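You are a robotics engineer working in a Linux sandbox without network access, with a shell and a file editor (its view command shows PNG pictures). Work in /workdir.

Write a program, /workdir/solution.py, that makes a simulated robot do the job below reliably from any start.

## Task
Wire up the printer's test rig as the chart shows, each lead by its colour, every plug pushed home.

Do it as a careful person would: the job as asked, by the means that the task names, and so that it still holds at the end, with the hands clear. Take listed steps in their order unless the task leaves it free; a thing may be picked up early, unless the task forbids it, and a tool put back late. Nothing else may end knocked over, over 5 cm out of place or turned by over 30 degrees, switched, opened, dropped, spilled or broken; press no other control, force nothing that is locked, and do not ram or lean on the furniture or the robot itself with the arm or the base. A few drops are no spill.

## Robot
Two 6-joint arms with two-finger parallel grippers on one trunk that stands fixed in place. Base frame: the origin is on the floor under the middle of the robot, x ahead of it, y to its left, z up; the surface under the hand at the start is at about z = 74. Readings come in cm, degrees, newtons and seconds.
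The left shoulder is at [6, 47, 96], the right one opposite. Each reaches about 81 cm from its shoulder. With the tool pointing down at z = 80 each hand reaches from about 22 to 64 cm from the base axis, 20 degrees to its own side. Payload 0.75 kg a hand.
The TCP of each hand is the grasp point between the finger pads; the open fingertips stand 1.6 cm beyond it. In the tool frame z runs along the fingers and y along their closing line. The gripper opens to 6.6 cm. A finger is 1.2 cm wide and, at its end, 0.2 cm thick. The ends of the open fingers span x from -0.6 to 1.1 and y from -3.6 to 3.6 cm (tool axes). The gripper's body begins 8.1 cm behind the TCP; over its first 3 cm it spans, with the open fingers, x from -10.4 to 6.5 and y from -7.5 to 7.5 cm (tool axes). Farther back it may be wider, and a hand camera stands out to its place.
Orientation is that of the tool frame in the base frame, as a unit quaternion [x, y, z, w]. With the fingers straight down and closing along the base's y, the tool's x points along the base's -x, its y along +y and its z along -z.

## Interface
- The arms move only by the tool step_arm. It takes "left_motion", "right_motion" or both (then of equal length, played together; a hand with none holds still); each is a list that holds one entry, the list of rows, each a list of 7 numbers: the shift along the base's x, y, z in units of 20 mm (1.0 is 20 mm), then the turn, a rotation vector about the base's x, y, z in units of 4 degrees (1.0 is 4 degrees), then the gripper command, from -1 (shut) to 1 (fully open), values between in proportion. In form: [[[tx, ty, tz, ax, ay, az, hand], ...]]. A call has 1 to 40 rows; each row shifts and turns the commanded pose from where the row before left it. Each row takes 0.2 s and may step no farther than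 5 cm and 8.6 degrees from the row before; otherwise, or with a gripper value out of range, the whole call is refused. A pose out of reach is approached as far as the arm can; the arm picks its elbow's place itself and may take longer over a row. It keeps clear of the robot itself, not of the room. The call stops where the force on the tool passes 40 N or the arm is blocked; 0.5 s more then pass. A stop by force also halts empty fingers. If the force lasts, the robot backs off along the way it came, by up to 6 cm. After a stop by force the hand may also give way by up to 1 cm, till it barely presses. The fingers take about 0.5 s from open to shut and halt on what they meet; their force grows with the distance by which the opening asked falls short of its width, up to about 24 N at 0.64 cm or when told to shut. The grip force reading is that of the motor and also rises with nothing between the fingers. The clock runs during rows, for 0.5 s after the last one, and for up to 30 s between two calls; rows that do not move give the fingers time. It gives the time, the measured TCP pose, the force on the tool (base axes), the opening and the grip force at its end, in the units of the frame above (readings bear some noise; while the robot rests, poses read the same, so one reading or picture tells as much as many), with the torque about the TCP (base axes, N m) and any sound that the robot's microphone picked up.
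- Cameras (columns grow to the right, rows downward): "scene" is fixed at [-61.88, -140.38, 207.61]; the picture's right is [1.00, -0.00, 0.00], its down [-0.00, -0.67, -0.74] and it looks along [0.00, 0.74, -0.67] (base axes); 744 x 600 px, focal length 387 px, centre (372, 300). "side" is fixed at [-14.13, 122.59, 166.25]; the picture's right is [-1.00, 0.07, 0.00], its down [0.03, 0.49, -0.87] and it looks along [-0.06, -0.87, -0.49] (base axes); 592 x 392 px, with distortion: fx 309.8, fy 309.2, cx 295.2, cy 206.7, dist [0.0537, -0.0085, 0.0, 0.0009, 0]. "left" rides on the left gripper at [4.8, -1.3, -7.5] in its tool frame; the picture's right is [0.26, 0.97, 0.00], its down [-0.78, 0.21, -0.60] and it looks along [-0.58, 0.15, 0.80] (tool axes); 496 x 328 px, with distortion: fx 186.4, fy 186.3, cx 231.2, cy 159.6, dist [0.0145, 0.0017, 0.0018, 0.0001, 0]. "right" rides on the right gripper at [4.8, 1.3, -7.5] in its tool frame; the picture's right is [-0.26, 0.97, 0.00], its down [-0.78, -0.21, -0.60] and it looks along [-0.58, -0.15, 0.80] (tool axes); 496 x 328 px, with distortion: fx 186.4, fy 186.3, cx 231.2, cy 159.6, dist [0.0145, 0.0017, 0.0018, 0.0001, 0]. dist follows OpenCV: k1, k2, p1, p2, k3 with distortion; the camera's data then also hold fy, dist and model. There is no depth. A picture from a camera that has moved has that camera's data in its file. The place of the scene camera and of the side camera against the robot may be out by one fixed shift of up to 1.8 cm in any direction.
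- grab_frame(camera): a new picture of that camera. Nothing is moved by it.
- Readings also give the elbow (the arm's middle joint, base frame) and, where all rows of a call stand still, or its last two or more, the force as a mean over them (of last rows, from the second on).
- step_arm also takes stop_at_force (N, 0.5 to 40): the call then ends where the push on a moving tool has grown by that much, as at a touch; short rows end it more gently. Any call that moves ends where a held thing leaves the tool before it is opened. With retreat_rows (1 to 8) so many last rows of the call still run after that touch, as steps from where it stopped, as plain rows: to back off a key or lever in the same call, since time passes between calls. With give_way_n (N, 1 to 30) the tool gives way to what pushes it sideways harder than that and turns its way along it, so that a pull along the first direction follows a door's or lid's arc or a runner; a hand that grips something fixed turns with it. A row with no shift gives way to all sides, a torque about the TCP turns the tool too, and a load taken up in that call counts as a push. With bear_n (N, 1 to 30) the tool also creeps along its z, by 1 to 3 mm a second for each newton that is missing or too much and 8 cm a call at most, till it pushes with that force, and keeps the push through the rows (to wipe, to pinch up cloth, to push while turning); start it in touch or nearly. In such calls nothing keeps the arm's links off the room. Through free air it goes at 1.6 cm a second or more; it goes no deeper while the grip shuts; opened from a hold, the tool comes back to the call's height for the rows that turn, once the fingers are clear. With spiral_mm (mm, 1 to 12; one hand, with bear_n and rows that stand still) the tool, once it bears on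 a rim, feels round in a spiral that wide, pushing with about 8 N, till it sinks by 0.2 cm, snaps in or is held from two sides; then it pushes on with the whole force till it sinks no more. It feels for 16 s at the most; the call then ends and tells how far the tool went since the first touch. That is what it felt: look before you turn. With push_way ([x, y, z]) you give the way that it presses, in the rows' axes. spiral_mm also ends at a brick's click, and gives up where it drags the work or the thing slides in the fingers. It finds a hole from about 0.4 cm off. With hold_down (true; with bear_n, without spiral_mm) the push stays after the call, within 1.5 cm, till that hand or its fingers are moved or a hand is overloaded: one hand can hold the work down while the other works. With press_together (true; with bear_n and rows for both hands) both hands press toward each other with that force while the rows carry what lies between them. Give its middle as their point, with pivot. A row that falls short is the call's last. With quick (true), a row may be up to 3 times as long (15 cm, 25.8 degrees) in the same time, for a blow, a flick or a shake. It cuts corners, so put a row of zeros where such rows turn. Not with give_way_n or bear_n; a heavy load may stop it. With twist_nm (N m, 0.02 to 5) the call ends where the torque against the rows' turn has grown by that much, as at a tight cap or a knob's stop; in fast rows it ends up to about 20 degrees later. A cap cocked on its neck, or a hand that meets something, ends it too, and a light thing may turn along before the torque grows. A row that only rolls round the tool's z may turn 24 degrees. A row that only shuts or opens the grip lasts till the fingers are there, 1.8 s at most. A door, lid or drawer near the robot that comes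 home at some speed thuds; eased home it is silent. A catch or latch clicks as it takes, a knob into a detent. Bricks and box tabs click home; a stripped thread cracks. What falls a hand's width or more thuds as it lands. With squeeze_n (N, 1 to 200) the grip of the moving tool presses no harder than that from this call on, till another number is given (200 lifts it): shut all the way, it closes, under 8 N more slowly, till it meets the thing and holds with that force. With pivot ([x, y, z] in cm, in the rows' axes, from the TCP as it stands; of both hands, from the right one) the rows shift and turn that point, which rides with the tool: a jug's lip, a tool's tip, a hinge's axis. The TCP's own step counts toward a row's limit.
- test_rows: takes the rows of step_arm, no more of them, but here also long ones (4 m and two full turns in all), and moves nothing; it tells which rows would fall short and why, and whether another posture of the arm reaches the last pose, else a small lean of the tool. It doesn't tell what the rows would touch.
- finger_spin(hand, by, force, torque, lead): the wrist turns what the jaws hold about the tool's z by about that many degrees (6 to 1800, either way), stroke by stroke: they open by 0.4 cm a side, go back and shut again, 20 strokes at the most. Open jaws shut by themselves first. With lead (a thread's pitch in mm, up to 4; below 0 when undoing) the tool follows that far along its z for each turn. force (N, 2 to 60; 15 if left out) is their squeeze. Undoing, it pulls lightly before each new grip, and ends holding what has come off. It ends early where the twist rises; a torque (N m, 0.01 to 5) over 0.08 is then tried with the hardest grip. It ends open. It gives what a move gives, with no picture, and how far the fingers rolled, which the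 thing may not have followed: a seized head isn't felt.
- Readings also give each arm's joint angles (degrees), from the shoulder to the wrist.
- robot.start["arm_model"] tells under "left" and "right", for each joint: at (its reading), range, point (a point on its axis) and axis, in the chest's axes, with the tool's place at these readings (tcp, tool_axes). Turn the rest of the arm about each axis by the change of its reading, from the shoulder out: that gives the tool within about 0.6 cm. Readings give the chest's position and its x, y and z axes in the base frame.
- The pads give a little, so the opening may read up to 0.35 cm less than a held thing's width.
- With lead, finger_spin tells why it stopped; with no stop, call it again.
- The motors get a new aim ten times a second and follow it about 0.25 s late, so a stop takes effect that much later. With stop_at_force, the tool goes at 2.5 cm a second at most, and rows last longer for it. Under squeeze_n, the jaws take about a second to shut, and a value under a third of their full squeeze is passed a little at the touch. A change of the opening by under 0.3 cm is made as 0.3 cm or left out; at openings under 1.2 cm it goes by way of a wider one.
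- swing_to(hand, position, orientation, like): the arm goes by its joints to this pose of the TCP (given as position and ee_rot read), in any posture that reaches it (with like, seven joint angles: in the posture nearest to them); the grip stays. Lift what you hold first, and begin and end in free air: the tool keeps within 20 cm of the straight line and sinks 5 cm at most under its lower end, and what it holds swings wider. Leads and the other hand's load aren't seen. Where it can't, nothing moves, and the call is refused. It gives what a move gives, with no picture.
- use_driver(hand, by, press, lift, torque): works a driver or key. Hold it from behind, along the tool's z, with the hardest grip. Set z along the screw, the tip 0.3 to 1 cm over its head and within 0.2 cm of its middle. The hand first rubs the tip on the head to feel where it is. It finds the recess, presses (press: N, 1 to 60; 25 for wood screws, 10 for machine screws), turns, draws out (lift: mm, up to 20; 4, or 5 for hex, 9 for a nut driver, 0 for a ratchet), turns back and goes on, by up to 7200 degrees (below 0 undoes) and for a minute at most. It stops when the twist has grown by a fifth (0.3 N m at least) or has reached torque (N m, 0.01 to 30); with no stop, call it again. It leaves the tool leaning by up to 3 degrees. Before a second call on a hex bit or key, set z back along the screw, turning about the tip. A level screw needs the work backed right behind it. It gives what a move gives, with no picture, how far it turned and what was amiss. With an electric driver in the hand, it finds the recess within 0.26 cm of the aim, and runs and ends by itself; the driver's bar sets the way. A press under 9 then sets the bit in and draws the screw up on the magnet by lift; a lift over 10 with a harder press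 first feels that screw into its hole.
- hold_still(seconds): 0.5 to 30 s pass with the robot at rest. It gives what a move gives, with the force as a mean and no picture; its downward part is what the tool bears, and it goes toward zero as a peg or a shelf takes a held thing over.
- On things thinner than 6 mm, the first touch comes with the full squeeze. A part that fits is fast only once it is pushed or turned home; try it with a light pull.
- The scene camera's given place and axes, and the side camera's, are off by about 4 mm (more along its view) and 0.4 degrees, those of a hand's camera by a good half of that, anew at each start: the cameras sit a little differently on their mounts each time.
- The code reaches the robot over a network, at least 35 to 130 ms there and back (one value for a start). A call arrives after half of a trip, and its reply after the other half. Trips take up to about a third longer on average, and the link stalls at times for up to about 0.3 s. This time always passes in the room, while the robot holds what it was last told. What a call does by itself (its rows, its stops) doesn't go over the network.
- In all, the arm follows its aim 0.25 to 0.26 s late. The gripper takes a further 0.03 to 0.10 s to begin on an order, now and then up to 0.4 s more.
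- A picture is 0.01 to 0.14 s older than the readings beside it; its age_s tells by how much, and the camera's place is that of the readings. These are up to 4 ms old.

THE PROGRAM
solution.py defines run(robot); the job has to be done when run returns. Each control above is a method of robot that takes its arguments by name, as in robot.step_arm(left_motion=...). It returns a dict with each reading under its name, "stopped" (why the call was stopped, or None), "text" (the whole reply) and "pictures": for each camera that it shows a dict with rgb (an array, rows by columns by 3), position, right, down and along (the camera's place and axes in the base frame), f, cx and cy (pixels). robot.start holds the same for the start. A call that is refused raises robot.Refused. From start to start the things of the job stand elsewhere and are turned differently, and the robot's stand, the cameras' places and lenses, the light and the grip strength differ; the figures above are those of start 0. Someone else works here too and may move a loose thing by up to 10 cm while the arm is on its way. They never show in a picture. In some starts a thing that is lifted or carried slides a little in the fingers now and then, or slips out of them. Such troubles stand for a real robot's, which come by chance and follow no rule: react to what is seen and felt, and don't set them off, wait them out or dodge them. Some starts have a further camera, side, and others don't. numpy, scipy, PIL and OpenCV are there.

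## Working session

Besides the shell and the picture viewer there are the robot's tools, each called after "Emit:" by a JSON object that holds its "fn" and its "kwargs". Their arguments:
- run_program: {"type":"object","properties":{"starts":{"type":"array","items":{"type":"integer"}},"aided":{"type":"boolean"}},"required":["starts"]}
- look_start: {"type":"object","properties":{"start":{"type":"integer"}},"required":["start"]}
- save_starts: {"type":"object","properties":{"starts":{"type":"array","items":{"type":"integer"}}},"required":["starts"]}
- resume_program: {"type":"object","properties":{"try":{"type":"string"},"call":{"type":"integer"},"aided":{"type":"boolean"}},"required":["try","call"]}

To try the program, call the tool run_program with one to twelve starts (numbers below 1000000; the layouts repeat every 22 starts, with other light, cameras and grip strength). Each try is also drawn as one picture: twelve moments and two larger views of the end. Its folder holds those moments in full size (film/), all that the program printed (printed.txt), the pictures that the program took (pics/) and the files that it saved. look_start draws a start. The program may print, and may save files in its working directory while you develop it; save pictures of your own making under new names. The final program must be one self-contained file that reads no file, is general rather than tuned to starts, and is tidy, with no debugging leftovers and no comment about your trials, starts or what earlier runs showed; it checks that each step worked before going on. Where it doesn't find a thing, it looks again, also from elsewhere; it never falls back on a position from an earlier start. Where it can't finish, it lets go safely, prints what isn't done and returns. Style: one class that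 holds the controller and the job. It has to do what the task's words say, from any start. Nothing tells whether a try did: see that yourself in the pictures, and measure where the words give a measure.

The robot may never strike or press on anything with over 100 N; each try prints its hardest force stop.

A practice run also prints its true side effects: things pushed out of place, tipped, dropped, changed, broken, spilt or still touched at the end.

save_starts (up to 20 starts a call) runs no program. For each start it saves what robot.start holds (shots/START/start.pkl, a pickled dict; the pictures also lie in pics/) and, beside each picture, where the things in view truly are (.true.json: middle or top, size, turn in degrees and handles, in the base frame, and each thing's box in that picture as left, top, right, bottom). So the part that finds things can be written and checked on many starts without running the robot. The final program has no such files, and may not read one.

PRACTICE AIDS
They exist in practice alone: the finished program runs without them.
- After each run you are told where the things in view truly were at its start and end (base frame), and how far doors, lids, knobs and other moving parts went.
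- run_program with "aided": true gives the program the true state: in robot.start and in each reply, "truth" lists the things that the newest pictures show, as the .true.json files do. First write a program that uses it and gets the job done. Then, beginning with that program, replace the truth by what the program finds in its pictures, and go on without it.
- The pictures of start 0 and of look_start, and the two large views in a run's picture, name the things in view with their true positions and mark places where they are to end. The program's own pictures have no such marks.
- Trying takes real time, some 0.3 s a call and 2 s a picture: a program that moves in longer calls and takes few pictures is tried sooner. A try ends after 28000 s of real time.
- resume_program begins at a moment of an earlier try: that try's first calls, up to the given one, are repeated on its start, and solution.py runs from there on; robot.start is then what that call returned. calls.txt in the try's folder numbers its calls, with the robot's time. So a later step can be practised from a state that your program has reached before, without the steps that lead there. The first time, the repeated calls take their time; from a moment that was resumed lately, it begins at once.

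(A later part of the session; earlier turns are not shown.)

```bash
cd /workdir && cat src/g_job.py
```

```text
    # ------------------------------------------------------------ taking stock

    def free_sockets(self, colour):
        return [socket for socket in CHART[colour] if socket not in self.seated]

    def survey(self, wide=False):
        """Look over the bench: where the loose plugs and cables lie, and which sockets are full."""
        sweeps, views = [(-17, (6, 18.5, 31))], []
        if wide:
            sweeps += [(-24, (40, 25, 10)), (-12, (12, 25, 38))]
        for x, ys in sweeps:
            for pair in zip(ys, ys[::-1]):
                self.move({hand: [self.station(hand, x, y, 15, 5)] for hand, y in zip(SIDES, pair)})
                views += [self.look(hand) for hand in SIDES]
        found = self.check_sockets(views)
        nearest = np.full(MAP.shape[:2], np.inf)
        self.maps = {colour: np.zeros(MAP.shape[:2], np.float32) for colour in CHART}
        for view in views:
            maps, aside = colour_maps(view), np.abs(MAP[..., 1] - view.eye[1])
            better = (aside < nearest) & mapped(maps)
            nearest[better] = aside[better]
            for colour in CHART:
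                self.maps[colour][better] = maps[colour][better]
                if self.free_sockets(colour):
                    found += find_plugs(view, colour, maps)
        # Beyond the rig's ends lie other small parts, so only a clear sighting counts there.
        found = [plug for plug in found if plug.score > (0.45 if abs(plug.pose[1, 3]) < 35 else 0.68)]
        self.plugs = []
        for colour in CHART:
            self.assign_sockets([plug for plug in found if plug.colour == colour],
                                self.free_sockets(colour))

    def check_sockets(self, views):
        """Strike off the sockets whose plugs are not home, and return those that need a push."""
        found = []
        for colour, socket in ENDS:
            home = at_socket(socket)
            nearest = sorted(views, key=lambda view: abs(view.eye[1] - home[1, 3]))[:2]
            fit = max((fit_plug(view, colour, moved(home, (-out, 0, 0)), SEATED, (3, 2, 2))
                       for view in nearest for out in (0, 0.6)), key=lambda fit: fit.count)
            there = fit.share > 0.7 and fit.count > 14
            if fit.share < 0.33 or (there and HOME - fit.pose[0, 3] > 0.35):
                self.seated.discard(socket)
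            if there and socket not in self.seated:
                found.append(SimpleNamespace(colour=colour, pose=fit.pose, score=1.0))
        return found

    def assign_sockets(self, found, sockets):
        """Keep the best sightings of one lead's plugs; the left plug gets the left socket."""
        plugs = []
        for plug in sorted(found, key=lambda plug: -plug.score):
            taken = [other.pose for other in plugs] + [at_socket(name) for name in self.seated]
            if len(plugs) < len(sockets) and all(apart(plug.pose, other) > 1.5 for other in taken):
                plugs.append(plug)
        left = sum(plug.pose[:3, 1] for plug in plugs)
        for plug, socket in zip(sorted(plugs, key=lambda plug: -plug.pose[:3, 3] @ left), sockets):
            plug.socket = socket
            self.plugs.append(plug)

    def hindrance(self, colour, place, length=0):
        """How much lies on a place to grip or where the fingers must go; 0 if it is free."""
        own = self.maps[colour]
        result = 3 * clutter(foreign(self.maps, colour), place, (-1.2, 1.4), (-1.4, 1.4))
        beside = np.array([0.7 if length else 1.3, 1.6])
        result += (1.5 if length else 0.3) * sum(
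            clutter(own, place, (-0.8, 0.5), beside * side) for side in (1, -1))
        return result + (0 if length else 1.5 * clutter(-own, place, (-0.8, 0.8), (-0.5, 0.5)))

    # ------------------------------------------------------------ planning

    def other_end(self, plug, loose):
        """The pose of the lead's other plug: where it lies if it is loose, else in its socket."""
        socket, = set(CHART[plug.colour]) - {plug.socket}
        return next((other.pose for other in loose if other.socket == socket), at_socket(socket))

    def choose_plug(self):
        """The plug to handle next, and the run of a cable for which it must make way, if any.

        The order is the one in which the cables come to lie least on plugs that are still
        loose, and in which no lead waits long with one end in.
        """
        plugs = {plug.socket: plug for plug in self.plugs}

        @cache
        def outcome(socket, partner_loose):
            partner = self.other_end(plugs[socket], self.plugs if partner_loose else [])
            path = cable_path(at_socket(socket), partner)
            buried = {name: burial(path[:10] if other.pose is partner else path, other.pose)
                      for name, other in plugs.items() if name != socket}
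            return path, buried, crossing(plugs[socket], SOCKETS[socket][0], partner)

        @cache
        def cost(socket, loose):
            _, buried, twist = outcome(socket, loose >= set(CHART[plugs[socket].colour]))
            rest = loose - {socket}
            waiting = sum(len(rest & set(ends)) == 1 for colour, ends in CHART.items()
                          if colour != plugs[socket].colour)
            return twist + 0.7 * waiting + sum(min(buried[name], 1.2) for name in rest) + 0.9 * min(
                (cost(name, rest) for name in rest), default=0)

        def first_cost(plug):
            return (cost(plug.socket, frozenset(plugs)) + min(3 * self.hindrance(plug.colour, plug.pose), 1.0)
                    + 0.7 * self.failures[plug.socket] + 0.1 * list(CHART).index(plug.colour)
                    + 3 * len(set(self.free_sockets(plug.colour)) - set(plugs))
                    + 4 * max(0.7 - plug.score, 0) - np.interp(plug.pose[0, 3], (-7, -3), (0, 0.5))
                    - 0.6 * (plug.colour == self.last_colour) - 9 * in_socket(plug))

        plug = min(self.plugs, key=first_cost)
        self.last_colour = plug.colour
        path, buried, _ = outcome(plug.socket, True)
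        for name in sorted(buried, key=buried.get, reverse=True):
            if buried[name] > 1.0 and self.shifts[name] + self.failures[name] < 3:
                return plugs[name], path
        return plug, None

    def ways_in(self, socket):
        """The hands and pitches with which a socket can be served, and their leeway."""
        poses = at_socket(socket), moved(at_socket(socket, -3), (0, 0, HIGH - SOCKET_HEIGHT))
        ways = {(hand, pitch): self.leeway(hand, *(grip_pose(plug, pitch) for plug in poses))
                for hand, pitch in product(SIDES, PITCHES)}
        enough = min(3.0, max(ways.values()) - 0.5)
        return {way: spare for way, spare in ways.items() if spare > max(enough, 0)}

    def choose_grip(self, plug, ways, hands=SIDES):
        """The best way to take hold of a plug; after failures, other ways get their turn."""
        seated = [at_socket(socket) for socket in self.seated]
        hard = np.vstack([RIG_EDGES[:, :3]] + [apply(other, SEATED_CLOUD) for other in seated])
        soft = np.vstack([hard] + [apply(other, CABLE_CLOUD) for other in seated]
                         + [apply(other.pose, PLUG_CLOUD) for other in self.plugs if other is not plug])
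        options = []
        places = {0: plug.pose} if in_socket(plug) else handles(plug.pose, self.maps[plug.colour])
        for length, place in places.items():
            hindrance = 0 if in_socket(plug) else self.hindrance(plug.colour, place, length)
            free = length == 0 and hindrance < FREE * (1 + self.shifts[plug.socket] // 3)
            for hand, (rank, pitch), skew in product(hands, enumerate(PITCHES), (0, 0.3, -0.3)):
                grip = SimpleNamespace(
                    hand=hand, pitch=pitch, skew=skew, length=length, gap=2.0 if length else 2.4,
                    tool=grip_pose(place, pitch, skew), free=free, direct=free and (hand, pitch) in ways)
                cost = (0.05 * rank + 4 * abs(skew) + 0.15 * length + 5 * hindrance - 2 * grip.direct
                        + 5 * max(0.1 - clearance(grip.tool, grip.gap, soft), 0)
                        - 0.02 * ways.get((hand, pitch), 0)
                        + min(self.failures[plug.socket], 3) * self.random.random())
                if clearance(grip.tool, grip.gap, hard) > 0.2:
                    options.append((cost, grip))

        def strain(grip):
            spare = self.leeway(grip.hand, grip.tool, raised(grip.tool, 7.5))
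            return np.inf if spare < 0 else 0.03 * (10 - spare)

        return cheapest(options, strain, f'the {plug.colour} plug cannot be got at')

    def choose_spot(self, plug, grip, ways, avoid):
        """A clear place to lay the held plug, if possible one from which it can be plugged in."""
        partner, others = self.other_end(plug, self.plugs), foreign(self.maps, plug.colour)
        rivals = [other.pose for other in self.plugs if other.colour != plug.colour]
        to_tool, options = inverse(self.arms[grip.hand].held), []
        bend = apply(plug.pose, (-17, 0, 0))  # the lead's leg swings about the bend in its middle
        for x, y in product(np.arange(-17, -5, 1.5), plug.pose[1, 3] + np.arange(-21, 22, 1.5)):
            leg = np.array([x, y]) - bend[:2]
            spot = lying((x, y), np.clip(0.75 * np.arctan2(leg[1], leg[0]), -0.8, 0.8))
            way = max(apart(spot, plug.pose), apart(spot @ to_tool, grip.tool))
            cost = (25 * clutter(others, spot, (-2.5, 2.5), (-2.2, 2.2))
                    + 3 * clutter(self.maps[plug.colour], spot, (-2.5, 2.5), (-2, 2))
                    + (0.06 if grip.free else 0.6) * way + 0.25 * max(17 - np.hypot(*leg), 0)
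                    + crossing(plug, y, partner) / 2 + 0.3 * max(apart(spot, partner) - 28, 0)
                    + self.shifts[plug.socket] * 0.5 * self.random.random())
            path = cable_path(spot, partner)
            cost += sum(burial(path, rival) / 2 + 3 * (apart(spot, rival) < 4) for rival in rivals)
            if avoid is not None:
                cost += 4 * burial(avoid, spot)
            if apart(spot, plug.pose) > 2.8 and abs(y) < 34.5 and apart(spot, partner) > 3.5:
                options.append((cost, spot))

        def strain(spot):
            if self.leeway(grip.hand, spot @ to_tool) < 0:
                return np.inf
            side = np.sign(spot[1, 3] - plug.pose[1, 3])
            for penalty, spring in ((8, 0.0), (3, 0.5), (1, 1.0)) if grip.free else ():
                rest = moved(spot, spring * np.array([1.0, -3 * side, 0, 0, 0, 0.5 * side]))
                if all(self.leeway(hand, grip_pose(rest, pitch)) < 0.5 for hand, pitch in ways):
                    return penalty
            return 0

        return cheapest(options, strain, f'there is no place to lay the {plug.colour} plug')

    # ------------------------------------------------------------ handling plugs

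    def hover(self, hand, tool):
        """Take a picture from just above a grip, with the other hand out of the way."""
        other, = set(SIDES) - {hand}
        self.arms[hand].gap = 3.6
        self.move({other: [self.station(other, -17, 33, 15, 5)],
                   hand: [raised(tool, 7.5), raised(tool, 5.5)]})
        return self.look(hand)

    def inspect(self, plug, grip):
        """Measure a plug's pose from close by, and map anew what lies around it."""
        view = self.hover(grip.hand, grip.tool)
        maps = colour_maps(view)
        near = mapped(maps) & (np.linalg.norm(MAP - plug.pose[:3, 3], axis=2) < 6)
        for colour in CHART:
            self.maps[colour][near] = maps[colour][near]
        guesses = [plug.pose] + [seen.pose for seen in find_plugs(view, plug.colour, maps)
                                 if apart(seen.pose, plug.pose) < 1.4 and seen.score > 0.5]
        fit = max((fit_either(view, plug.colour, guess, RESTING, TILTED) for guess in guesses),
                  key=lambda fit: fit.count)
        if fit.share > 0.45 and fit.count > 15:
            plug.pose, plug.spread = fit.pose, fit.spread
        elif grip.length:
            plug.spread = RESTING
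        else:
            raise RuntimeError(f'the {plug.colour} plug is not where it was seen')

    def pick_up(self, plug, grip):
        """Close the fingers on a plug after a last look at it, and return the width held."""
        hand, arm = grip.hand, self.arms[grip.hand]
        arm.gap = 3.0
        self.move({hand: [raised(grip.tool, 5.5), raised(grip.tool, 2.4)]}, 1.5)
        fit = fit_plug(self.look(hand), plug.colour, plug.pose, plug.spread + np.diag(DRIFT ** 2))
        if fit.share > 0.6 and not grip.length:
            plug.pose, grip.tool = fit.pose, grip_pose(fit.pose, grip.pitch, grip.skew)
        arm.gap = grip.gap
        self.settle(hand, raised(grip.tool, 1.5), (0.25, 0.2, 0.3))
        self.settle(hand, grip.tool, (0.2, 0.2, 0.12), 2)
        held = inverse(self.tool(hand)) @ plug.pose
        width = self.set_gap(hand, 0.0)
        if width < (EMPTY if grip.length else 0.9):
            raise RuntimeError(f'the fingers missed the {plug.colour} plug')
        arm.held = arm.taken = held if grip.length else gripped(held)
        return width

    def carry(self, hand, goal, height):
        """Draw the held plug back from the rig, take it across at a height and on to a pose."""
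        arm = self.arms[hand]
        start = self.tool(hand) @ arm.held @ pose((-0.7, 0, 0))
        start = moved(start, (min(-5 - start[0, 3], 0), 0, 0.4))
        first, last = (moved(frame, (0, 0, height - frame[2, 3])) for frame in (start, goal))
        count = 1 + int(apart(first, last) / 7)
        legs = [[start, first]] + [[moved(first, twist_to(last, first) * (leg + 1) / count)]
                                   for leg in range(count)]
        legs[-1].append(goal)
        for leg in legs:
            self.move({hand: [frame @ inverse(arm.held) for frame in leg]}, 2.0)
            if self.reading[hand + '_finger_gap'] < EMPTY:
                raise RuntimeError('a plug has slipped from the fingers')
            if apart(self.tool(hand), leg[-1] @ inverse(arm.held)) > 2.0:
                raise RuntimeError('a lead is caught')

    def check_held(self, hand, colour):
        """Measure anew how the plug sits in the fingers, in which it may have slid."""
        arm, view = self.arms[hand], self.look(hand)
        parts = fingers(view.gap)
        if colour != 'black':  # only the finger on the camera's side hides a bright plug
            parts = [part for part in parts if part[0, 1] * arm.camera[1, 3] > 0]
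        view.hidden = cover(view.picture, inverse(arm.camera), parts, 2)
        fit = fit_either(view, colour, view.tool @ arm.taken, HELD, SLIPPED)
        if fit.share > 0.5:
            arm.held = inverse(view.tool) @ fit.pose
        if fit.share <= 0.5 or fit.twist[2] < -0.4 or abs(fit.twist[4]) > 14 * DEG:
            raise RuntimeError(f'the {colour} plug does not sit right in the fingers')

    def plug_in(self, hand, plug):
        """Line the held plug up in ever smaller steps and push it home."""
        arm = self.arms[hand]
        if in_socket(plug) and self.push_home(hand, at_socket(plug.socket, 0), 21):
            return
        self.carry(hand, at_socket(plug.socket, -2.6), HIGH)
        offsets = (0, 0), (0, 0), (0, 0), (0, 0.2), (0, -0.2), (0.2, 0), (-0.2, 0)
        for attempt, offset in enumerate(offsets):
            mouth = moved(at_socket(plug.socket, 0), (0, *offset))
            for gap in (1.7, 1.1, 0.65, 0.3):
                self.move({hand: [moved(mouth, (-gap, 0, 0)) @ inverse(arm.held)]}, 1.0)
                if gap > 1.0:
                    self.check_held(hand, plug.colour)
            miss = (self.tool(hand) @ arm.held - mouth) @ (2.2, 0, 0, 1)
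            if (np.abs(miss[1:3]).max() < 0.15 + 0.05 * attempt
                    and self.push_home(hand, mouth, 21 + 4 * min(attempt, 2))):
                return
            self.move({hand: [moved(mouth, (-2.4, 0, 0)) @ inverse(arm.held)]}, 1.0, 0.0)
        raise RuntimeError(f'the {plug.colour} plug does not go into {plug.socket}')

    def push_home(self, hand, mouth, hardest):
        """Push ever harder until one step past the click, and ease off. Return if it is home."""
        held, home, travel = self.arms[hand].held, False, HOME - mouth[0, 3]
        tip = (self.tool(hand) @ held - mouth) @ (2.2, 0, 0, 1)
        aside = np.zeros(2)
        for newtons in range(1, hardest + 1, 4):
            goal = moved(mouth, (np.clip(tip[0] + 0.3, 0.35, travel + 0.05), *aside))
            self.move({hand: [goal @ inverse(held)]}, 0.5, newtons)
            tip = (self.tool(hand) @ held - mouth) @ (2.2, 0, 0, 1)
            if home or (newtons > 5 and tip[0] < 0.14 + 0.008 * newtons):
                break
            aside = np.clip(aside - 0.7 * tip[1:3], -0.3, 0.3)
            home = 'snap' in str(self.reading.get('heard')) or (newtons > 16 and tip[0] > travel - 0.05)
        self.move({hand: [self.tool(hand)]}, 1.0, 1.0)
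        return home

    def lay_down(self, hand, spot, height):
        self.carry(hand, moved(spot, (0, 0, 0.8)), height)
        self.move({hand: [moved(spot, (0, 0, 0.1)) @ inverse(self.arms[hand].held)]}, 1.0)

    def roll_over(self, hand, plug):
        """Lean a plug that stands on its narrow side so far that it settles flat."""
        away = np.sign((plug.pose - self.other_end(plug, self.plugs))[:3, 3] @ plug.pose[:3, 1])
        for side in (away, -away)[::-1 if self.failures[plug.socket] % 2 else 1]:
            spot = lying(plug.pose[:3, 3], np.clip(heading(plug.pose), -0.3, 0.3))
            tools = [spot @ pose((-1, 2 * away, z), turn('X', -side * roll)) @ inverse(self.arms[hand].held)
                     for z, roll in ((2.0, 0), (2.0, 48 * DEG), (1.6, 48 * DEG))]
            if self.leeway(hand, *tools) >= 0:
                self.move({hand: tools}, 1.0)
                return
        raise RuntimeError(f'the {plug.colour} plug lies on its side')

    def let_go(self, hand):
        """Open just enough, draw the fingers up, and open them wide when they are clear."""
        arm = self.arms[hand]
        if arm.gap < 2.4:
            self.set_gap(hand, 2.4)
        arm.held, tool = None, self.tool(hand)
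        tool = raised(tool, np.clip(6.5 - tool[2, 3], 0, 5))
        self.move({hand: [tool]}, 1.5, 0.0)
        arm.gap = OPEN
        self.move({hand: [moved(tool, (-1, 0, max(12 - tool[2, 3], 0)))]}, 1.5, 0.0)

    # ------------------------------------------------------------ the job

    def take_step(self, plug, avoid):
        """Plug one plug in, or else lay it where it is free and within the right hand's reach."""
        ways = self.ways_in(plug.socket)
        grip = self.choose_grip(plug, ways)
        hand = grip.hand
        try:
            self.inspect(plug, grip)
            grip = self.choose_grip(plug, ways, [hand])
            width = self.pick_up(plug, grip)
            grip.free &= width < 1.68
            try:
                if grip.free and width < 1.33:
                    self.roll_over(hand, plug)
                    return
                if grip.free and grip.direct and avoid is None:
                    self.plug_in(hand, plug)
                    self.seated.add(plug.socket)
                    return
            except RuntimeError as trouble:
                self.note(plug, trouble)
            self.shifts[plug.socket] += 1
            if self.reading[hand + '_finger_gap'] > EMPTY:
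                self.lay_down(hand, self.choose_spot(plug, grip, ways, avoid), HIGH if grip.free else LOW)
        finally:
            self.let_go(hand)

    def find_proud_plugs(self):
        """Look closely at each plug in its socket, and list those that stand out of it."""
        for colour, socket in sorted(ENDS, key=lambda end: SOCKETS[end[1]][0]):
            ways, home = self.ways_in(socket), at_socket(socket)
            hand, pitch = max(ways, key=ways.get)
            fit = fit_plug(self.hover(hand, raised(grip_pose(home, pitch), 1.5)), colour, home, SEATED)
            if HOME - fit.pose[0, 3] > 0.12 + 0.1 * self.pushes[socket]:
                self.pushes[socket] += 1
                self.seated.remove(socket)
                self.plugs.append(
                    SimpleNamespace(colour=colour, socket=socket, pose=fit.pose, score=1.0))
                return

    def note(self, plug, trouble):
        self.failures[plug.socket] += 1
        print(f'Setback: {trouble}.')

    def wire_up(self):
        """Take stock and handle one plug, again and again until all are seen to be home."""
        self.calibrate_cameras()
        self.find_rig()
        for _ in range(ROUNDS):
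            self.survey()
            if len(self.plugs) + len(self.seated) < len(ENDS) and all(
                    self.failures[plug.socket] > 1 for plug in self.plugs):
                self.survey(wide=True)
            elif not self.plugs:
                self.find_proud_plugs()
            if not self.plugs:
                break
            plug, avoid = self.choose_plug()
            try:
                self.take_step(plug, avoid)
            except RuntimeError as trouble:
                self.note(plug, trouble)
        self.move({hand: [self.station(hand, -17, 25, 18, 5)] for hand in SIDES})

    def run(self):
        try:
            self.wire_up()
        except (RuntimeError, self.robot.Refused) as trouble:
            print(f'Stopped: {trouble}.')
        for colour in CHART:
            for socket in self.free_sockets(colour):
                print(f'Not done: the {colour} lead is not plugged into {socket}.')
```

Emit:
{"fn": "run_program", "kwargs": {"starts": [0,1,4,6,8,9,10,11,14,15,18,19], "aided": true}}

```text
start 0: the program ran to its end; ended at 1283 s after 1001 calls; force stops 0; side effects: none; picture: runs/015_start0/film.png
truly, at the start (base frame, cm): black lead middle [37.4, 6.6, 74.3]; black plug middle [46.2, 14.7, 74.6], turned -59.0 degrees; black plug middle [48.7, 10.4, 74.6], turned -59.0 degrees; blue lead middle [38.7, 31.0, 74.3]; blue plug middle [49.7, 35.7, 74.6], turned -79.0 degrees; blue plug middle [50.6, 30.8, 74.6], turned -79.0 degrees; green lead middle [31.6, -5.3, 74.4]; green plug middle [42.9, -8.9, 74.6], turned -121.0 degrees; green plug middle [40.3, -13.4, 74.6], turned -121.0 degrees; red lead middle [36.8, -30.5, 74.3]; red plug middle [48.1, -26.2, 74.6], turned -81.0 degrees; red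 plug middle [48.8, -31.1, 74.6], turned -81.0 degrees; yellow lead middle [34.6, -7.1, 74.4]; yellow plug middle [43.2, 1.2, 74.6], turned -60.0 degrees; yellow plug middle [46.0, -3.0, 74.6], turned -58.0 degrees; thumb nut middle [41.5, 47.0, 74.5], turned -90.0 degrees
truly, at the end (base frame, cm): black lead middle [41.8, 21.1, 75.6]; black plug middle [52.2, 30.0, 77.4], turned -90.0 degrees; black plug middle [52.2, 10.6, 77.4], turned -92.0 degrees; blue lead middle [41.1, 13.9, 75.6]; blue plug middle [52.2, 20.0, 77.4], turned -90.0 degrees; blue plug middle [52.2, 7.2, 77.4], turned -91.0 degrees; green lead middle [43.7, -10.4, 76.4]; red lead middle [41.7, -10.8, 75.9]; red plug middle [52.4, -3.1, 77.4], turned -90.0 degrees; red plug middle [52.5, -21.0, 77.4], turned -90.0 degrees; yellow lead middle [43.0, -15.3, 76.9]; yellow plug middle [52.5, -6.5, 77.4], turned -90.0 degrees; yellow plug middle [52.5, -28.0, 77.4], turned -90.0 degrees; thumb nut middle [41.5, 47.0, 74.5], turned -90.0 degrees; star nut middle [45.5, -46.5, 74.6], turned -70.0 degrees; carriage wheel middle [33.0, 50.0, 74.5], turned -90.0 degrees

start 1: the program ran to its end; ended at 599 s after 460 calls; force stops 0; side effects: none; picture: runs/015_start1/film.png
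truly, at the start (base frame, cm): black lead middle [31.2, 3.1, 74.3]; black plug middle [41.3, 9.4, 74.6], turned -70.0 degrees; black plug middle [43.0, 4.7, 74.6], turned -73.0 degrees; blue lead middle [26.2, 13.3, 74.3]; blue plug middle [35.0, 21.4, 74.6], turned -60.0 degrees; blue plug middle [37.5, 17.0, 74.6], turned -60.0 degrees; green lead middle [28.8, -12.7, 74.3]; green plug middle [39.8, -17.1, 74.6], turned -123.0 degrees; green plug middle [37.1, -21.2, 74.6], turned -123.0 degrees; red lead middle [30.3, -38.2, 74.3]; red plug middle [41.4, -33.4, 74.6], turned -79.0 degrees; red plug middle [42.3, -38.4, 74.6], turned -79.0 degrees; yellow lead middle [30.1, -4.5, 74.4]; yellow plug middle [42.3, -3.2, 74.6], turned -95.0 degrees; yellow plug middle [41.5, -8.1, 74.6], turned -95.0 degrees; wiring chart middle [68.1, -14.4, 87.3], turned -89.0 degrees
truly, at the end (base frame, cm): black lead middle [36.9, 9.0, 75.8]; black plug middle [47.3, 20.0, 77.4], turned -89.0 degrees; black plug middle [47.2, 0.5, 77.4], turned -91.0 degrees; blue lead middle [36.2, 4.7, 75.8]; blue plug middle [47.3, 10.0, 77.4], turned -90.0 degrees; blue plug middle [47.2, -2.9, 77.4], turned -92.0 degrees; green lead middle [36.2, -16.9, 75.7]; green plug middle [47.3, -9.7, 77.4], turned -90.0 degrees; green plug middle [47.3, -24.0, 77.4], turned -90.0 degrees; red lead middle [36.8, -23.5, 75.8]; red plug middle [47.5, -13.1, 77.4], turned -90.0 degrees; red plug middle [47.5, -31.0, 77.4], turned -90.0 degrees; yellow lead middle [37.2, -26.3, 75.9]; yellow plug middle [47.4, -16.5, 77.4], turned -90.0 degrees; yellow plug middle [47.5, -38.0, 77.4], turned -90.0 degrees; thumb nut middle [36.5, 37.0, 74.5], turned -90.0 degrees

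start 4: the program ran to its end; ended at 743 s after 576 calls; force stops 0; side effects: none; picture: runs/015_start4/film.png
truly, at the start (base frame, cm): black lead middle [36.3, 20.9, 74.4]; black plug middle [48.4, 20.7, 74.6], turned -101.0 degrees; black plug middle [47.0, 15.9, 74.6], turned -101.0 degrees; blue lead middle [37.9, 25.2, 74.4]; blue plug middle [46.6, 33.4, 74.6], turned -60.0 degrees; blue plug middle [49.2, 29.0, 74.6], turned -58.0 degrees; green lead middle [38.2, -9.1, 74.3]; green plug middle [48.6, -7.4, 74.6], turned -73.0 degrees; green plug middle [50.1, -12.2, 74.6], turned -73.0 degrees; red lead middle [27.1, -12.0, 74.3]; red plug middle [39.2, -12.1, 74.6], turned -102.0 degrees; red plug middle [38.1, -16.9, 74.6], turned -103.0 degrees; yellow lead middle [38.8, 4.6, 74.3]; yellow plug middle [50.5, 7.6, 74.6], turned -87.0 degrees; yellow plug middle [50.7, 2.6, 74.6], turned -87.0 degrees; star nut middle [45.5, -41.5, 74.6], turned -70.0 degrees
truly, at the end (base frame, cm): black lead middle [41.7, 25.3, 75.8]; black plug middle [52.3, 35.0, 77.4], turned -90.0 degrees; black plug middle [52.3, 15.5, 77.4], turned -90.0 degrees; blue lead middle [41.0, 18.6, 75.8]; blue plug middle [52.2, 25.1, 77.4], turned -90.0 degrees; blue plug middle [52.2, 12.2, 77.4], turned -90.0 degrees; green lead middle [41.9, -1.9, 75.7]; green plug middle [52.2, 5.3, 77.4], turned -87.0 degrees; green plug middle [52.3, -9.0, 77.4], turned -90.0 degrees; red lead middle [41.5, -6.8, 75.9]; red plug middle [52.4, 1.9, 77.4], turned -90.0 degrees; red plug middle [52.5, -16.0, 77.4], turned -90.0 degrees; yellow lead middle [43.2, -9.4, 76.0]; yellow plug middle [52.5, -1.5, 77.4], turned -90.0 degrees; yellow plug middle [52.4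, -23.0, 77.4], turned -91.0 degrees; star nut middle [45.5, -41.5, 74.6], turned -70.0 degrees

start 6: the program ran to its end; ended at 631 s after 495 calls; force stops 0; side effects: none; picture: runs/015_start6/film.png
truly, at the start (base frame, cm): black lead middle [28.9, 19.3, 74.4]; black plug middle [40.1, 14.5, 74.6], turned -126.0 degrees; black plug middle [36.6, 10.4, 74.6], turned -124.0 degrees; blue lead middle [25.9, 32.4, 74.3]; blue plug middle [36.8, 27.7, 74.6], turned -126.0 degrees; blue plug middle [33.9, 23.6, 74.6], turned -126.0 degrees; green lead middle [38.8, -3.1, 74.3]; green plug middle [49.1, 2.9, 74.6], turned -72.0 degrees; green plug middle [50.7, -1.9, 74.6], turned -72.0 degrees; red lead middle [30.7, -14.0, 74.3]; red plug middle [41.5, -19.5, 74.6], turned -129.0 degrees; red plug middle [38.4, -23.4, 74.6], turned -129.0 degrees; yellow lead middle [33.1, 11.3, 74.3]; yellow plug middle [44.6, 8.5, 74.6], turned -120.0 degrees; yellow plug middle [42.7, 3.8, 74.6], turned -117.0 degrees; thumb nut middle [41.5, 47.0, 74.5], turned -90.0 degrees
truly, at the end (base frame, cm): black lead middle [41.7, 20.2, 75.8]; black plug middle [52.3, 30.0, 77.4], turned -90.0 degrees; black plug middle [52.3, 10.5, 77.4], turned -89.0 degrees; blue lead middle [41.0, 13.6, 75.9]; blue plug middle [52.2, 20.0, 77.5], turned -90.0 degrees; blue plug middle [52.2, 7.1, 77.4], turned -90.0 degrees; green lead middle [41.1, -6.9, 75.7]; green plug middle [52.2, 0.3, 77.4], turned -90.0 degrees; red lead middle [41.5, -12.1, 75.8]; red plug middle [52.4, -3.1, 77.4], turned -90.0 degrees; red plug middle [52.5, -21.0, 77.4], turned -90.0 degrees; yellow lead middle [42.0, -17.2, 75.9]; yellow plug middle [52.5, -6.5, 77.4],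 turned -90.0 degrees; yellow plug middle [52.5, -28.0, 77.4], turned -90.0 degrees; thumb nut middle [41.5, 47.0, 74.5], turned -90.0 degrees; carriage wheel middle [33.0, 50.0, 74.5], turned -90.0 degrees

start 8: the program ran to its end; ended at 695 s after 548 calls; force stops 3, the hardest at 43 N; side effects: none; picture: runs/015_start8/film.png
truly, at the start (base frame, cm): black lead middle [27.0, 7.8, 74.3]; black plug middle [38.0, 12.3, 74.6], turned -80.0 degrees; black plug middle [38.9, 7.4, 74.6], turned -80.0 degrees; blue lead middle [34.0, 30.9, 74.3]; blue plug middle [45.6, 28.3, 74.6], turned -114.0 degrees; blue plug middle [43.6, 23.8, 74.6], turned -115.0 degrees; green lead middle [34.3, -6.1, 74.4]; green plug middle [46.0, -4.9, 74.6], turned -98.0 degrees; green plug middle [45.8, -9.9, 74.6], turned -95.0 degrees; red lead middle [36.3, -25.0, 74.3]; red plug middle [46.8, -19.2, 74.6], turned -73.0 degrees; red plug middle [48.3, -24.0, 74.6], turned -73.0 degrees; yellow lead middle [39.1, -2.3, 74.3]; yellow plug middle [46.9, 7.0, 74.6], turned -52.0 degrees; yellow plug middle [49.9, 3.0, 74.6], turned -52.0 degrees; thumb nut middle [41.5, 47.0, 74.5], turned -90.0 degrees
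truly, at the end (base frame, cm): black lead middle [41.8, 19.6, 76.0]; black plug middle [52.3, 30.0, 77.4], turned -89.0 degrees; blue lead middle [41.9, 16.7, 75.7]; blue plug middle [52.2, 20.0, 77.4], turned -91.0 degrees; green lead middle [41.2, -7.0, 75.6]; green plug middle [52.2, 0.3, 77.4], turned -90.0 degrees; green plug middle [52.2, -14.0, 77.4], turned -90.0 degrees; red lead middle [42.0, -13.2, 75.9]; red plug middle [52.4, -3.1, 77.4], turned -90.0 degrees; red plug middle [52.4, -21.0, 77.4], turned -90.0 degrees; yellow lead middle [42.0, -16.7, 76.0]; yellow plug middle [52.4, -6.5, 77.4], turned -90.0 degrees; yellow plug middle [52.4, -28.0, 77.4], turned -90.0 degrees; star nut middle [45.5, -46.5, 74.6], turned -70.0 degrees; hot end fan middle [53.0, 48.5, 74.5], turned -105.0 degrees; star nut middle [45.5, -53.0, 74.6], turned -90.0 degrees

start 9: the program ran to its end; ended at 623 s after 493 calls; force stops 0; side effects: none; picture: runs/015_start9/film.png
truly, at the start (base frame, cm): black lead middle [32.5, 24.4, 74.3]; black plug middle [44.2, 25.6, 74.6], turned -95.0 degrees; black plug middle [44.1, 21.5, 74.6], turned -93.0 degrees; blue lead middle [35.2, 28.0, 74.4]; blue plug middle [43.8, 35.4, 74.6], turned -67.0 degrees; blue plug middle [47.2, 31.3, 74.6], turned -64.0 degrees; green lead middle [26.3, 0.0, 74.3]; green plug middle [38.2, 1.3, 74.6], turned -96.0 degrees; green plug middle [37.7, -3.7, 74.6], turned -96.0 degrees; red lead middle [36.0, -18.3, 74.3]; red plug middle [46.6, -12.6, 74.6], turned -74.0 degrees; red plug middle [48.0, -17.4, 74.6], turned -74.0 degrees; yellow lead middle [33.8, 7.3, 74.3]; yellow plug middle [45.7, 9.4, 74.6], turned -92.0 degrees; yellow plug middle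 [45.5, 4.4, 74.6], turned -92.0 degrees; star nut middle [45.5, -41.5, 74.6], turned -70.0 degrees
truly, at the end (base frame, cm): black lead middle [41.7, 25.3, 75.8]; black plug middle [52.3, 35.0, 77.4], turned -90.0 degrees; black plug middle [52.3, 15.5, 77.4], turned -91.0 degrees; blue lead middle [41.0, 18.5, 75.8]; blue plug middle [52.3, 25.0, 77.4], turned -90.0 degrees; blue plug middle [52.2, 12.1, 77.4], turned -90.0 degrees; green lead middle [41.2, -1.9, 75.6]; green plug middle [52.2, 5.3, 77.4], turned -88.0 degrees; green plug middle [52.3, -9.0, 77.4], turned -90.0 degrees; red lead middle [41.9, -8.2, 75.9]; red plug middle [52.4, 1.9, 77.4], turned -91.0 degrees; red plug middle [52.5, -16.0, 77.4], turned -90.0 degrees; yellow lead middle [42.1, -11.5, 75.8]; yellow plug middle [52.5, -1.5, 77.4], turned -90.0 degrees; yellow plug middle [52.5, -23.0, 77.4], turned -90.0 degrees; star nut middle [45.5, -41.5, 74.6], turned -70.0 degrees

start 10: the program ran to its end; ended at 817 s after 647 calls; force stops 0; side effects: none; picture: runs/015_start10/film.png
truly, at the start (base frame, cm): black lead middle [34.7, 15.4, 74.3]; black plug middle [45.8, 11.7, 74.6], turned -124.0 degrees; black plug middle [43.6, 7.2, 74.6], turned -121.0 degrees; blue lead middle [26.7, 25.4, 74.3]; blue plug middle [38.1, 21.4, 74.6], turned -121.0 degrees; blue plug middle [34.8, 16.7, 74.6], turned -125.0 degrees; green lead middle [34.4, -21.9, 74.4]; green plug middle [43.6, -14.4, 74.6], turned -59.0 degrees; green plug middle [44.7, -16.8, 74.6], turned -53.0 degrees; red lead middle [38.6, -25.0, 74.4]; red plug middle [50.7, -23.1, 74.6], turned -90.0 degrees; red plug middle [50.1, -28.3, 74.6], turned -94.0 degrees; yellow lead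 middle [35.1, -0.2, 74.3]; yellow plug middle [47.2, -1.0, 74.6], turned -106.0 degrees; yellow plug middle [45.8, -5.8, 74.6], turned -106.0 degrees
truly, at the end (base frame, cm): black lead middle [41.7, 15.3, 75.8]; black plug middle [52.3, 25.0, 77.4], turned -90.0 degrees; black plug middle [52.3, 5.5, 77.4], turned -91.0 degrees; blue lead middle [41.0, 8.6, 75.9]; blue plug middle [52.2, 15.0, 77.4], turned -90.0 degrees; blue plug middle [52.2, 2.1, 77.4], turned -91.0 degrees; green lead middle [41.2, -12.3, 75.6]; green plug middle [52.2, -4.7, 77.4], turned -90.0 degrees; green plug middle [52.2, -19.0, 77.4], turned -91.0 degrees; red lead middle [43.3, -18.6, 76.3]; red plug middle [52.4, -8.1, 77.4], turned -88.0 degrees; red plug middle [52.5, -26.0, 77.4], turned -90.0 degrees; yellow lead middle [42.1, -21.8, 75.9]; yellow plug middle [52.5, -11.5, 77.4], turned -90.0 degrees; yellow plug middle [52.5, -33.0, 77.4], turned -90.0 degrees; thumb nut middle [41.5, 42.0, 74.5], turned -90.0 degrees

start 11: the program ran to its end; ended at 641 s after 512 calls; force stops 0; side effects: none; picture: runs/015_start11/film.png
truly, at the start (base frame, cm): black lead middle [33.3, 16.7, 74.3]; black plug middle [41.5, 25.4, 74.6], turned -55.0 degrees; black plug middle [44.3, 21.3, 74.6], turned -56.0 degrees; blue lead middle [39.5, 27.6, 74.2]; blue plug middle [48.8, 27.2, 74.6], turned -73.0 degrees; blue plug middle [50.3, 22.4, 74.6], turned -73.0 degrees; green lead middle [38.6, -4.2, 74.4]; green plug middle [50.5, -5.2, 74.6], turned -106.0 degrees; green plug middle [49.0, -10.0, 74.6], turned -107.0 degrees; red lead middle [32.3, -19.3, 74.3]; red plug middle [42.8, -13.4, 74.6], turned -73.0 degrees; red plug middle [44.3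, -18.2, 74.6], turned -73.0 degrees; yellow lead middle [32.4, 1.8, 74.4]; yellow plug middle [43.3, 7.0, 74.6], turned -72.0 degrees; yellow plug middle [43.3, 5.2, 74.6], turned -60.0 degrees; star nut middle [45.5, -41.5, 74.6], turned -70.0 degrees
truly, at the end (base frame, cm): black lead middle [41.7, 25.4, 75.9]; black plug middle [52.3, 35.0, 77.4], turned -90.0 degrees; black plug middle [52.3, 15.5, 77.4], turned -91.0 degrees; blue lead middle [42.0, 21.2, 75.9]; blue plug middle [52.3, 25.0, 77.4], turned -90.0 degrees; blue plug middle [52.2, 12.1, 77.4], turned -90.0 degrees; green lead middle [43.1, -3.9, 76.1]; green plug middle [52.3, 5.3, 77.4], turned 90.0 degrees; green plug middle [52.2, -9.0, 77.4], turned 89.0 degrees; red lead middle [42.3, -6.1, 75.8]; red plug middle [52.4, 1.9, 77.4], turned -88.0 degrees; red plug middle [52.4, -16.0, 77.4], turned -90.0 degrees; yellow lead middle [42.8, -9.9, 76.1]; yellow plug middle [52.4, -1.5, 77.4], turned -90.0 degrees; yellow plug middle [52.5, -23.0, 77.4], turned -90.0 degrees; star nut middle [45.5, -41.5, 74.6], turned -70.0 degrees

start 14: the program ran to its end; ended at 665 s after 505 calls; force stops 0; side effects: none; picture: runs/015_start14/film.png
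truly, at the start (base frame, cm): black lead middle [29.0, 12.5, 74.3]; black plug middle [39.8, 17.7, 74.6], turned -76.0 degrees; black plug middle [41.0, 12.8, 74.6], turned -76.0 degrees; blue lead middle [34.5, 27.5, 74.3]; blue plug middle [43.5, 35.3, 74.6], turned -61.0 degrees; blue plug middle [45.9, 30.9, 74.6], turned -61.0 degrees; green lead middle [31.4, 2.2, 74.3]; green plug middle [43.2, 3.3, 74.6], turned -97.0 degrees; green plug middle [42.7, -1.6, 74.6], turned -97.0 degrees; red lead middle [37.9, -14.8, 74.3]; red plug middle [49.9, -13.5, 74.6], turned -96.0 degrees; red plug middle [49.4, -18.4, 74.6], turned -96.0 degrees; yellow lead middle [36.2, 16.4, 74.7]; yellow plug middle [48.0, 17.2, 74.6], turned -98.0 degrees; yellow plug middle [47.3, 12.3, 74.6], turned -98.0 degrees; thumb nut middle [41.5, 57.0, 74.5], turned -90.0 degrees
truly, at the end (base frame, cm): black lead middle [41.7, 30.3, 75.9]; black plug middle [52.3, 40.0, 77.4], turned -90.0 degrees; black plug middle [52.2, 20.5, 77.5], turned -90.0 degrees; blue lead middle [41.0, 23.5, 75.7]; blue plug middle [52.3, 30.0, 77.4], turned -90.0 degrees; blue plug middle [52.3, 17.1, 77.4], turned -90.0 degrees; green lead middle [41.2, 3.0, 75.7]; green plug middle [52.3, 10.3, 77.4], turned -90.0 degrees; green plug middle [52.3, -4.0, 77.4], turned -90.0 degrees; red lead middle [41.5, -2.0, 75.8]; red plug middle [52.5, 6.9, 77.4], turned -90.0 degrees; red plug middle [52.4, -11.0, 77.4], turned -90.0 degrees; yellow lead middle [42.1, -7.3, 76.4]; yellow plug middle [52.4, 3.5, 77.4], turned -90.0 degrees; yellow plug middle [52.4, -18.0, 77.4], turned -90.0 degrees; star nut middle [45.5, -36.5, 74.6], turned -70.0 degrees

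start 15: the program ran to its end; ended at 1887 s after 1469 calls; force stops 0; side effects: none; picture: runs/015_start15/film.png
truly, at the start (base frame, cm): black lead middle [32.6, 22.3, 74.4]; black plug middle [43.9, 26.2, 74.6], turned -81.0 degrees; black plug middle [44.5, 21.2, 74.6], turned -84.0 degrees; blue lead middle [34.1, 29.5, 74.3]; blue plug middle [44.0, 36.1, 74.6], turned -68.0 degrees; blue plug middle [45.8, 31.4, 74.6], turned -68.0 degrees; green lead middle [33.3, 2.5, 74.3]; green plug middle [44.9, -0.3, 74.6], turned -116.0 degrees; green plug middle [42.7, -4.8, 74.6], turned -116.0 degrees; red lead middle [38.1, -11.8, 74.3]; red plug middle [50.1, -12.5, 74.6], turned -105.0 degrees; red plug middle [48.8, -17.3, 74.6], turned -105.0 degrees; yellow lead middle [31.6, 16.5, 74.4]; yellow plug middle [44.0, 13.3, 74.6], turned -111.0 degrees; yellow plug middle [40.3, 9.4, 74.6], turned -110.0 degrees; star nut middle [45.5, -41.5, 74.6], turned -70.0 degrees
truly, at the end (base frame, cm): black lead middle [42.1, 23.4, 75.6]; black plug middle [52.2, 35.0, 77.4], turned -89.0 degrees; black plug middle [52.0, 15.5, 77.5], turned -90.0 degrees; blue lead middle [41.3, 19.2, 75.5]; blue plug middle [52.2, 25.0, 77.4], turned -90.0 degrees; blue plug middle [52.2, 12.1, 77.4], turned -91.0 degrees; green lead middle [41.7, 0.4, 75.3]; green plug middle [52.1, 5.4, 77.3], turned -95.0 degrees; green plug middle [52.3, -9.0, 77.4], turned -90.0 degrees; red lead middle [41.6, -7.5, 75.8]; red plug middle [52.4, 1.9, 77.4], turned -90.0 degrees; red plug middle [52.4, -16.0, 77.4], turned -91.0 degrees; yellow lead middle [43.7, -9.2, 76.6]; yellow plug middle [52.4, -1.5, 77.4], turned -88.0 degrees; yellow plug middle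 [52.4, -23.0, 77.4], turned -90.0 degrees; star nut middle [45.5, -41.5, 74.6], turned -70.0 degrees

start 18: the program ran to its end; ended at 659 s after 537 calls; force stops 0; side effects: none; picture: runs/015_start18/film.png
truly, at the start (base frame, cm): black lead middle [40.3, 4.4, 74.3]; black plug middle [48.9, 12.7, 74.6], turned -58.0 degrees; black plug middle [51.5, 8.4, 74.6], turned -58.0 degrees; blue lead middle [38.8, 22.5, 74.3]; blue plug middle [49.4, 27.8, 74.6], turned -76.0 degrees; blue plug middle [50.6, 22.9, 74.6], turned -76.0 degrees; green lead middle [38.1, -16.1, 74.3]; green plug middle [49.0, -11.5, 74.6], turned -79.0 degrees; green plug middle [50.0, -16.4, 74.6], turned -79.0 degrees; red lead middle [39.1, -28.6, 74.3]; red plug middle [50.3, -24.2, 74.6], turned -80.0 degrees; red plug middle [51.1, -29.1, 74.6], turned -81.0 degrees; yellow lead middle [35.5, -0.8, 74.4]; yellow plug middle [45.5, 6.0, 74.6], turned -68.0 degrees; yellow plug middle [47.4, 1.3, 74.6], turned -67.0 degrees; thumb nut middle [41.5, 47.0, 74.5], turned -90.0 degrees
truly, at the end (base frame, cm): black lead middle [41.7, 19.5, 75.9]; black plug middle [52.3, 30.0, 77.4], turned -90.0 degrees; black plug middle [52.3, 10.5, 77.4], turned -90.0 degrees; blue lead middle [41.5, 15.2, 75.8]; blue plug middle [52.3, 20.0, 77.4], turned -90.0 degrees; blue plug middle [52.2, 7.1, 77.4], turned -90.0 degrees; green lead middle [41.9, -9.1, 75.9]; green plug middle [52.2, 0.3, 77.4], turned -90.0 degrees; green plug middle [52.3, -14.0, 77.4], turned -90.0 degrees; red lead middle [41.5, -12.1, 75.9]; red plug middle [52.4, -3.1, 77.4], turned -90.0 degrees; red plug middle [52.5, -21.0, 77.4], turned -90.0 degrees; yellow lead middle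 [42.4, -15.5, 76.2]; yellow plug middle [52.5, -6.5, 77.4], turned -90.0 degrees; yellow plug middle [52.4, -28.0, 77.4], turned -91.0 degrees; thumb nut middle [41.5, 47.0, 74.5], turned -90.0 degrees

start 19: the program ran to its end; ended at 984 s after 785 calls; force stops 0; side effects: none; picture: runs/015_start19/film.png
truly, at the start (base frame, cm): black lead middle [26.8, 8.6, 74.4]; black plug middle [38.6, 6.9, 74.6], turned -110.0 degrees; black plug middle [36.9, 2.3, 74.6], turned -111.0 degrees; blue lead middle [40.0, 30.5, 74.3]; blue plug middle [50.8, 25.5, 74.6], turned -127.0 degrees; blue plug middle [47.8, 21.5, 74.6], turned -127.0 degrees; green lead middle [33.9, -9.9, 75.6]; green plug middle [44.9, -5.9, 74.8], turned -159.0 degrees; green plug middle [45.4, -9.2, 74.8], turned -90.0 degrees; red lead middle [32.7, -13.9, 74.4]; red plug middle [44.2, -17.6, 74.6], turned -119.0 degrees; red plug middle [41.9, -21.7, 74.6], turned -118.0 degrees; yellow lead middle [34.5, 8.1, 74.3]; yellow plug middle [46.3, 5.6, 74.6], turned -114.0 degrees; yellow plug middle [44.3, 1.0, 74.6], turned -114.0 degrees
truly, at the end (base frame, cm): black lead middle [41.7, 20.2, 75.9]; black plug middle [52.3, 30.0, 77.4], turned -89.0 degrees; black plug middle [52.3, 10.5, 77.5], turned -90.0 degrees; blue lead middle [41.0, 13.6, 75.7]; blue plug middle [52.2, 20.0, 77.4], turned -90.0 degrees; blue plug middle [52.3, 7.1, 77.4], turned -90.0 degrees; green lead middle [41.2, -7.7, 75.8]; green plug middle [52.2, 0.2, 77.4], turned -89.0 degrees; green plug middle [52.3, -14.0, 77.4], turned -90.0 degrees; red lead middle [42.0, -12.9, 75.9]; red plug middle [52.5, -3.1, 77.4], turned -90.0 degrees; red plug middle [52.4, -21.0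, 77.4], turned -90.0 degrees; yellow lead middle [42.0, -16.6, 76.0]; yellow plug middle [52.5, -6.5, 77.4], turned -90.0 degrees; yellow plug middle [52.5, -28.0, 77.4], turned -90.0 degrees; thumb nut middle [41.5, 47.0, 74.5], turned -90.0 degrees
```

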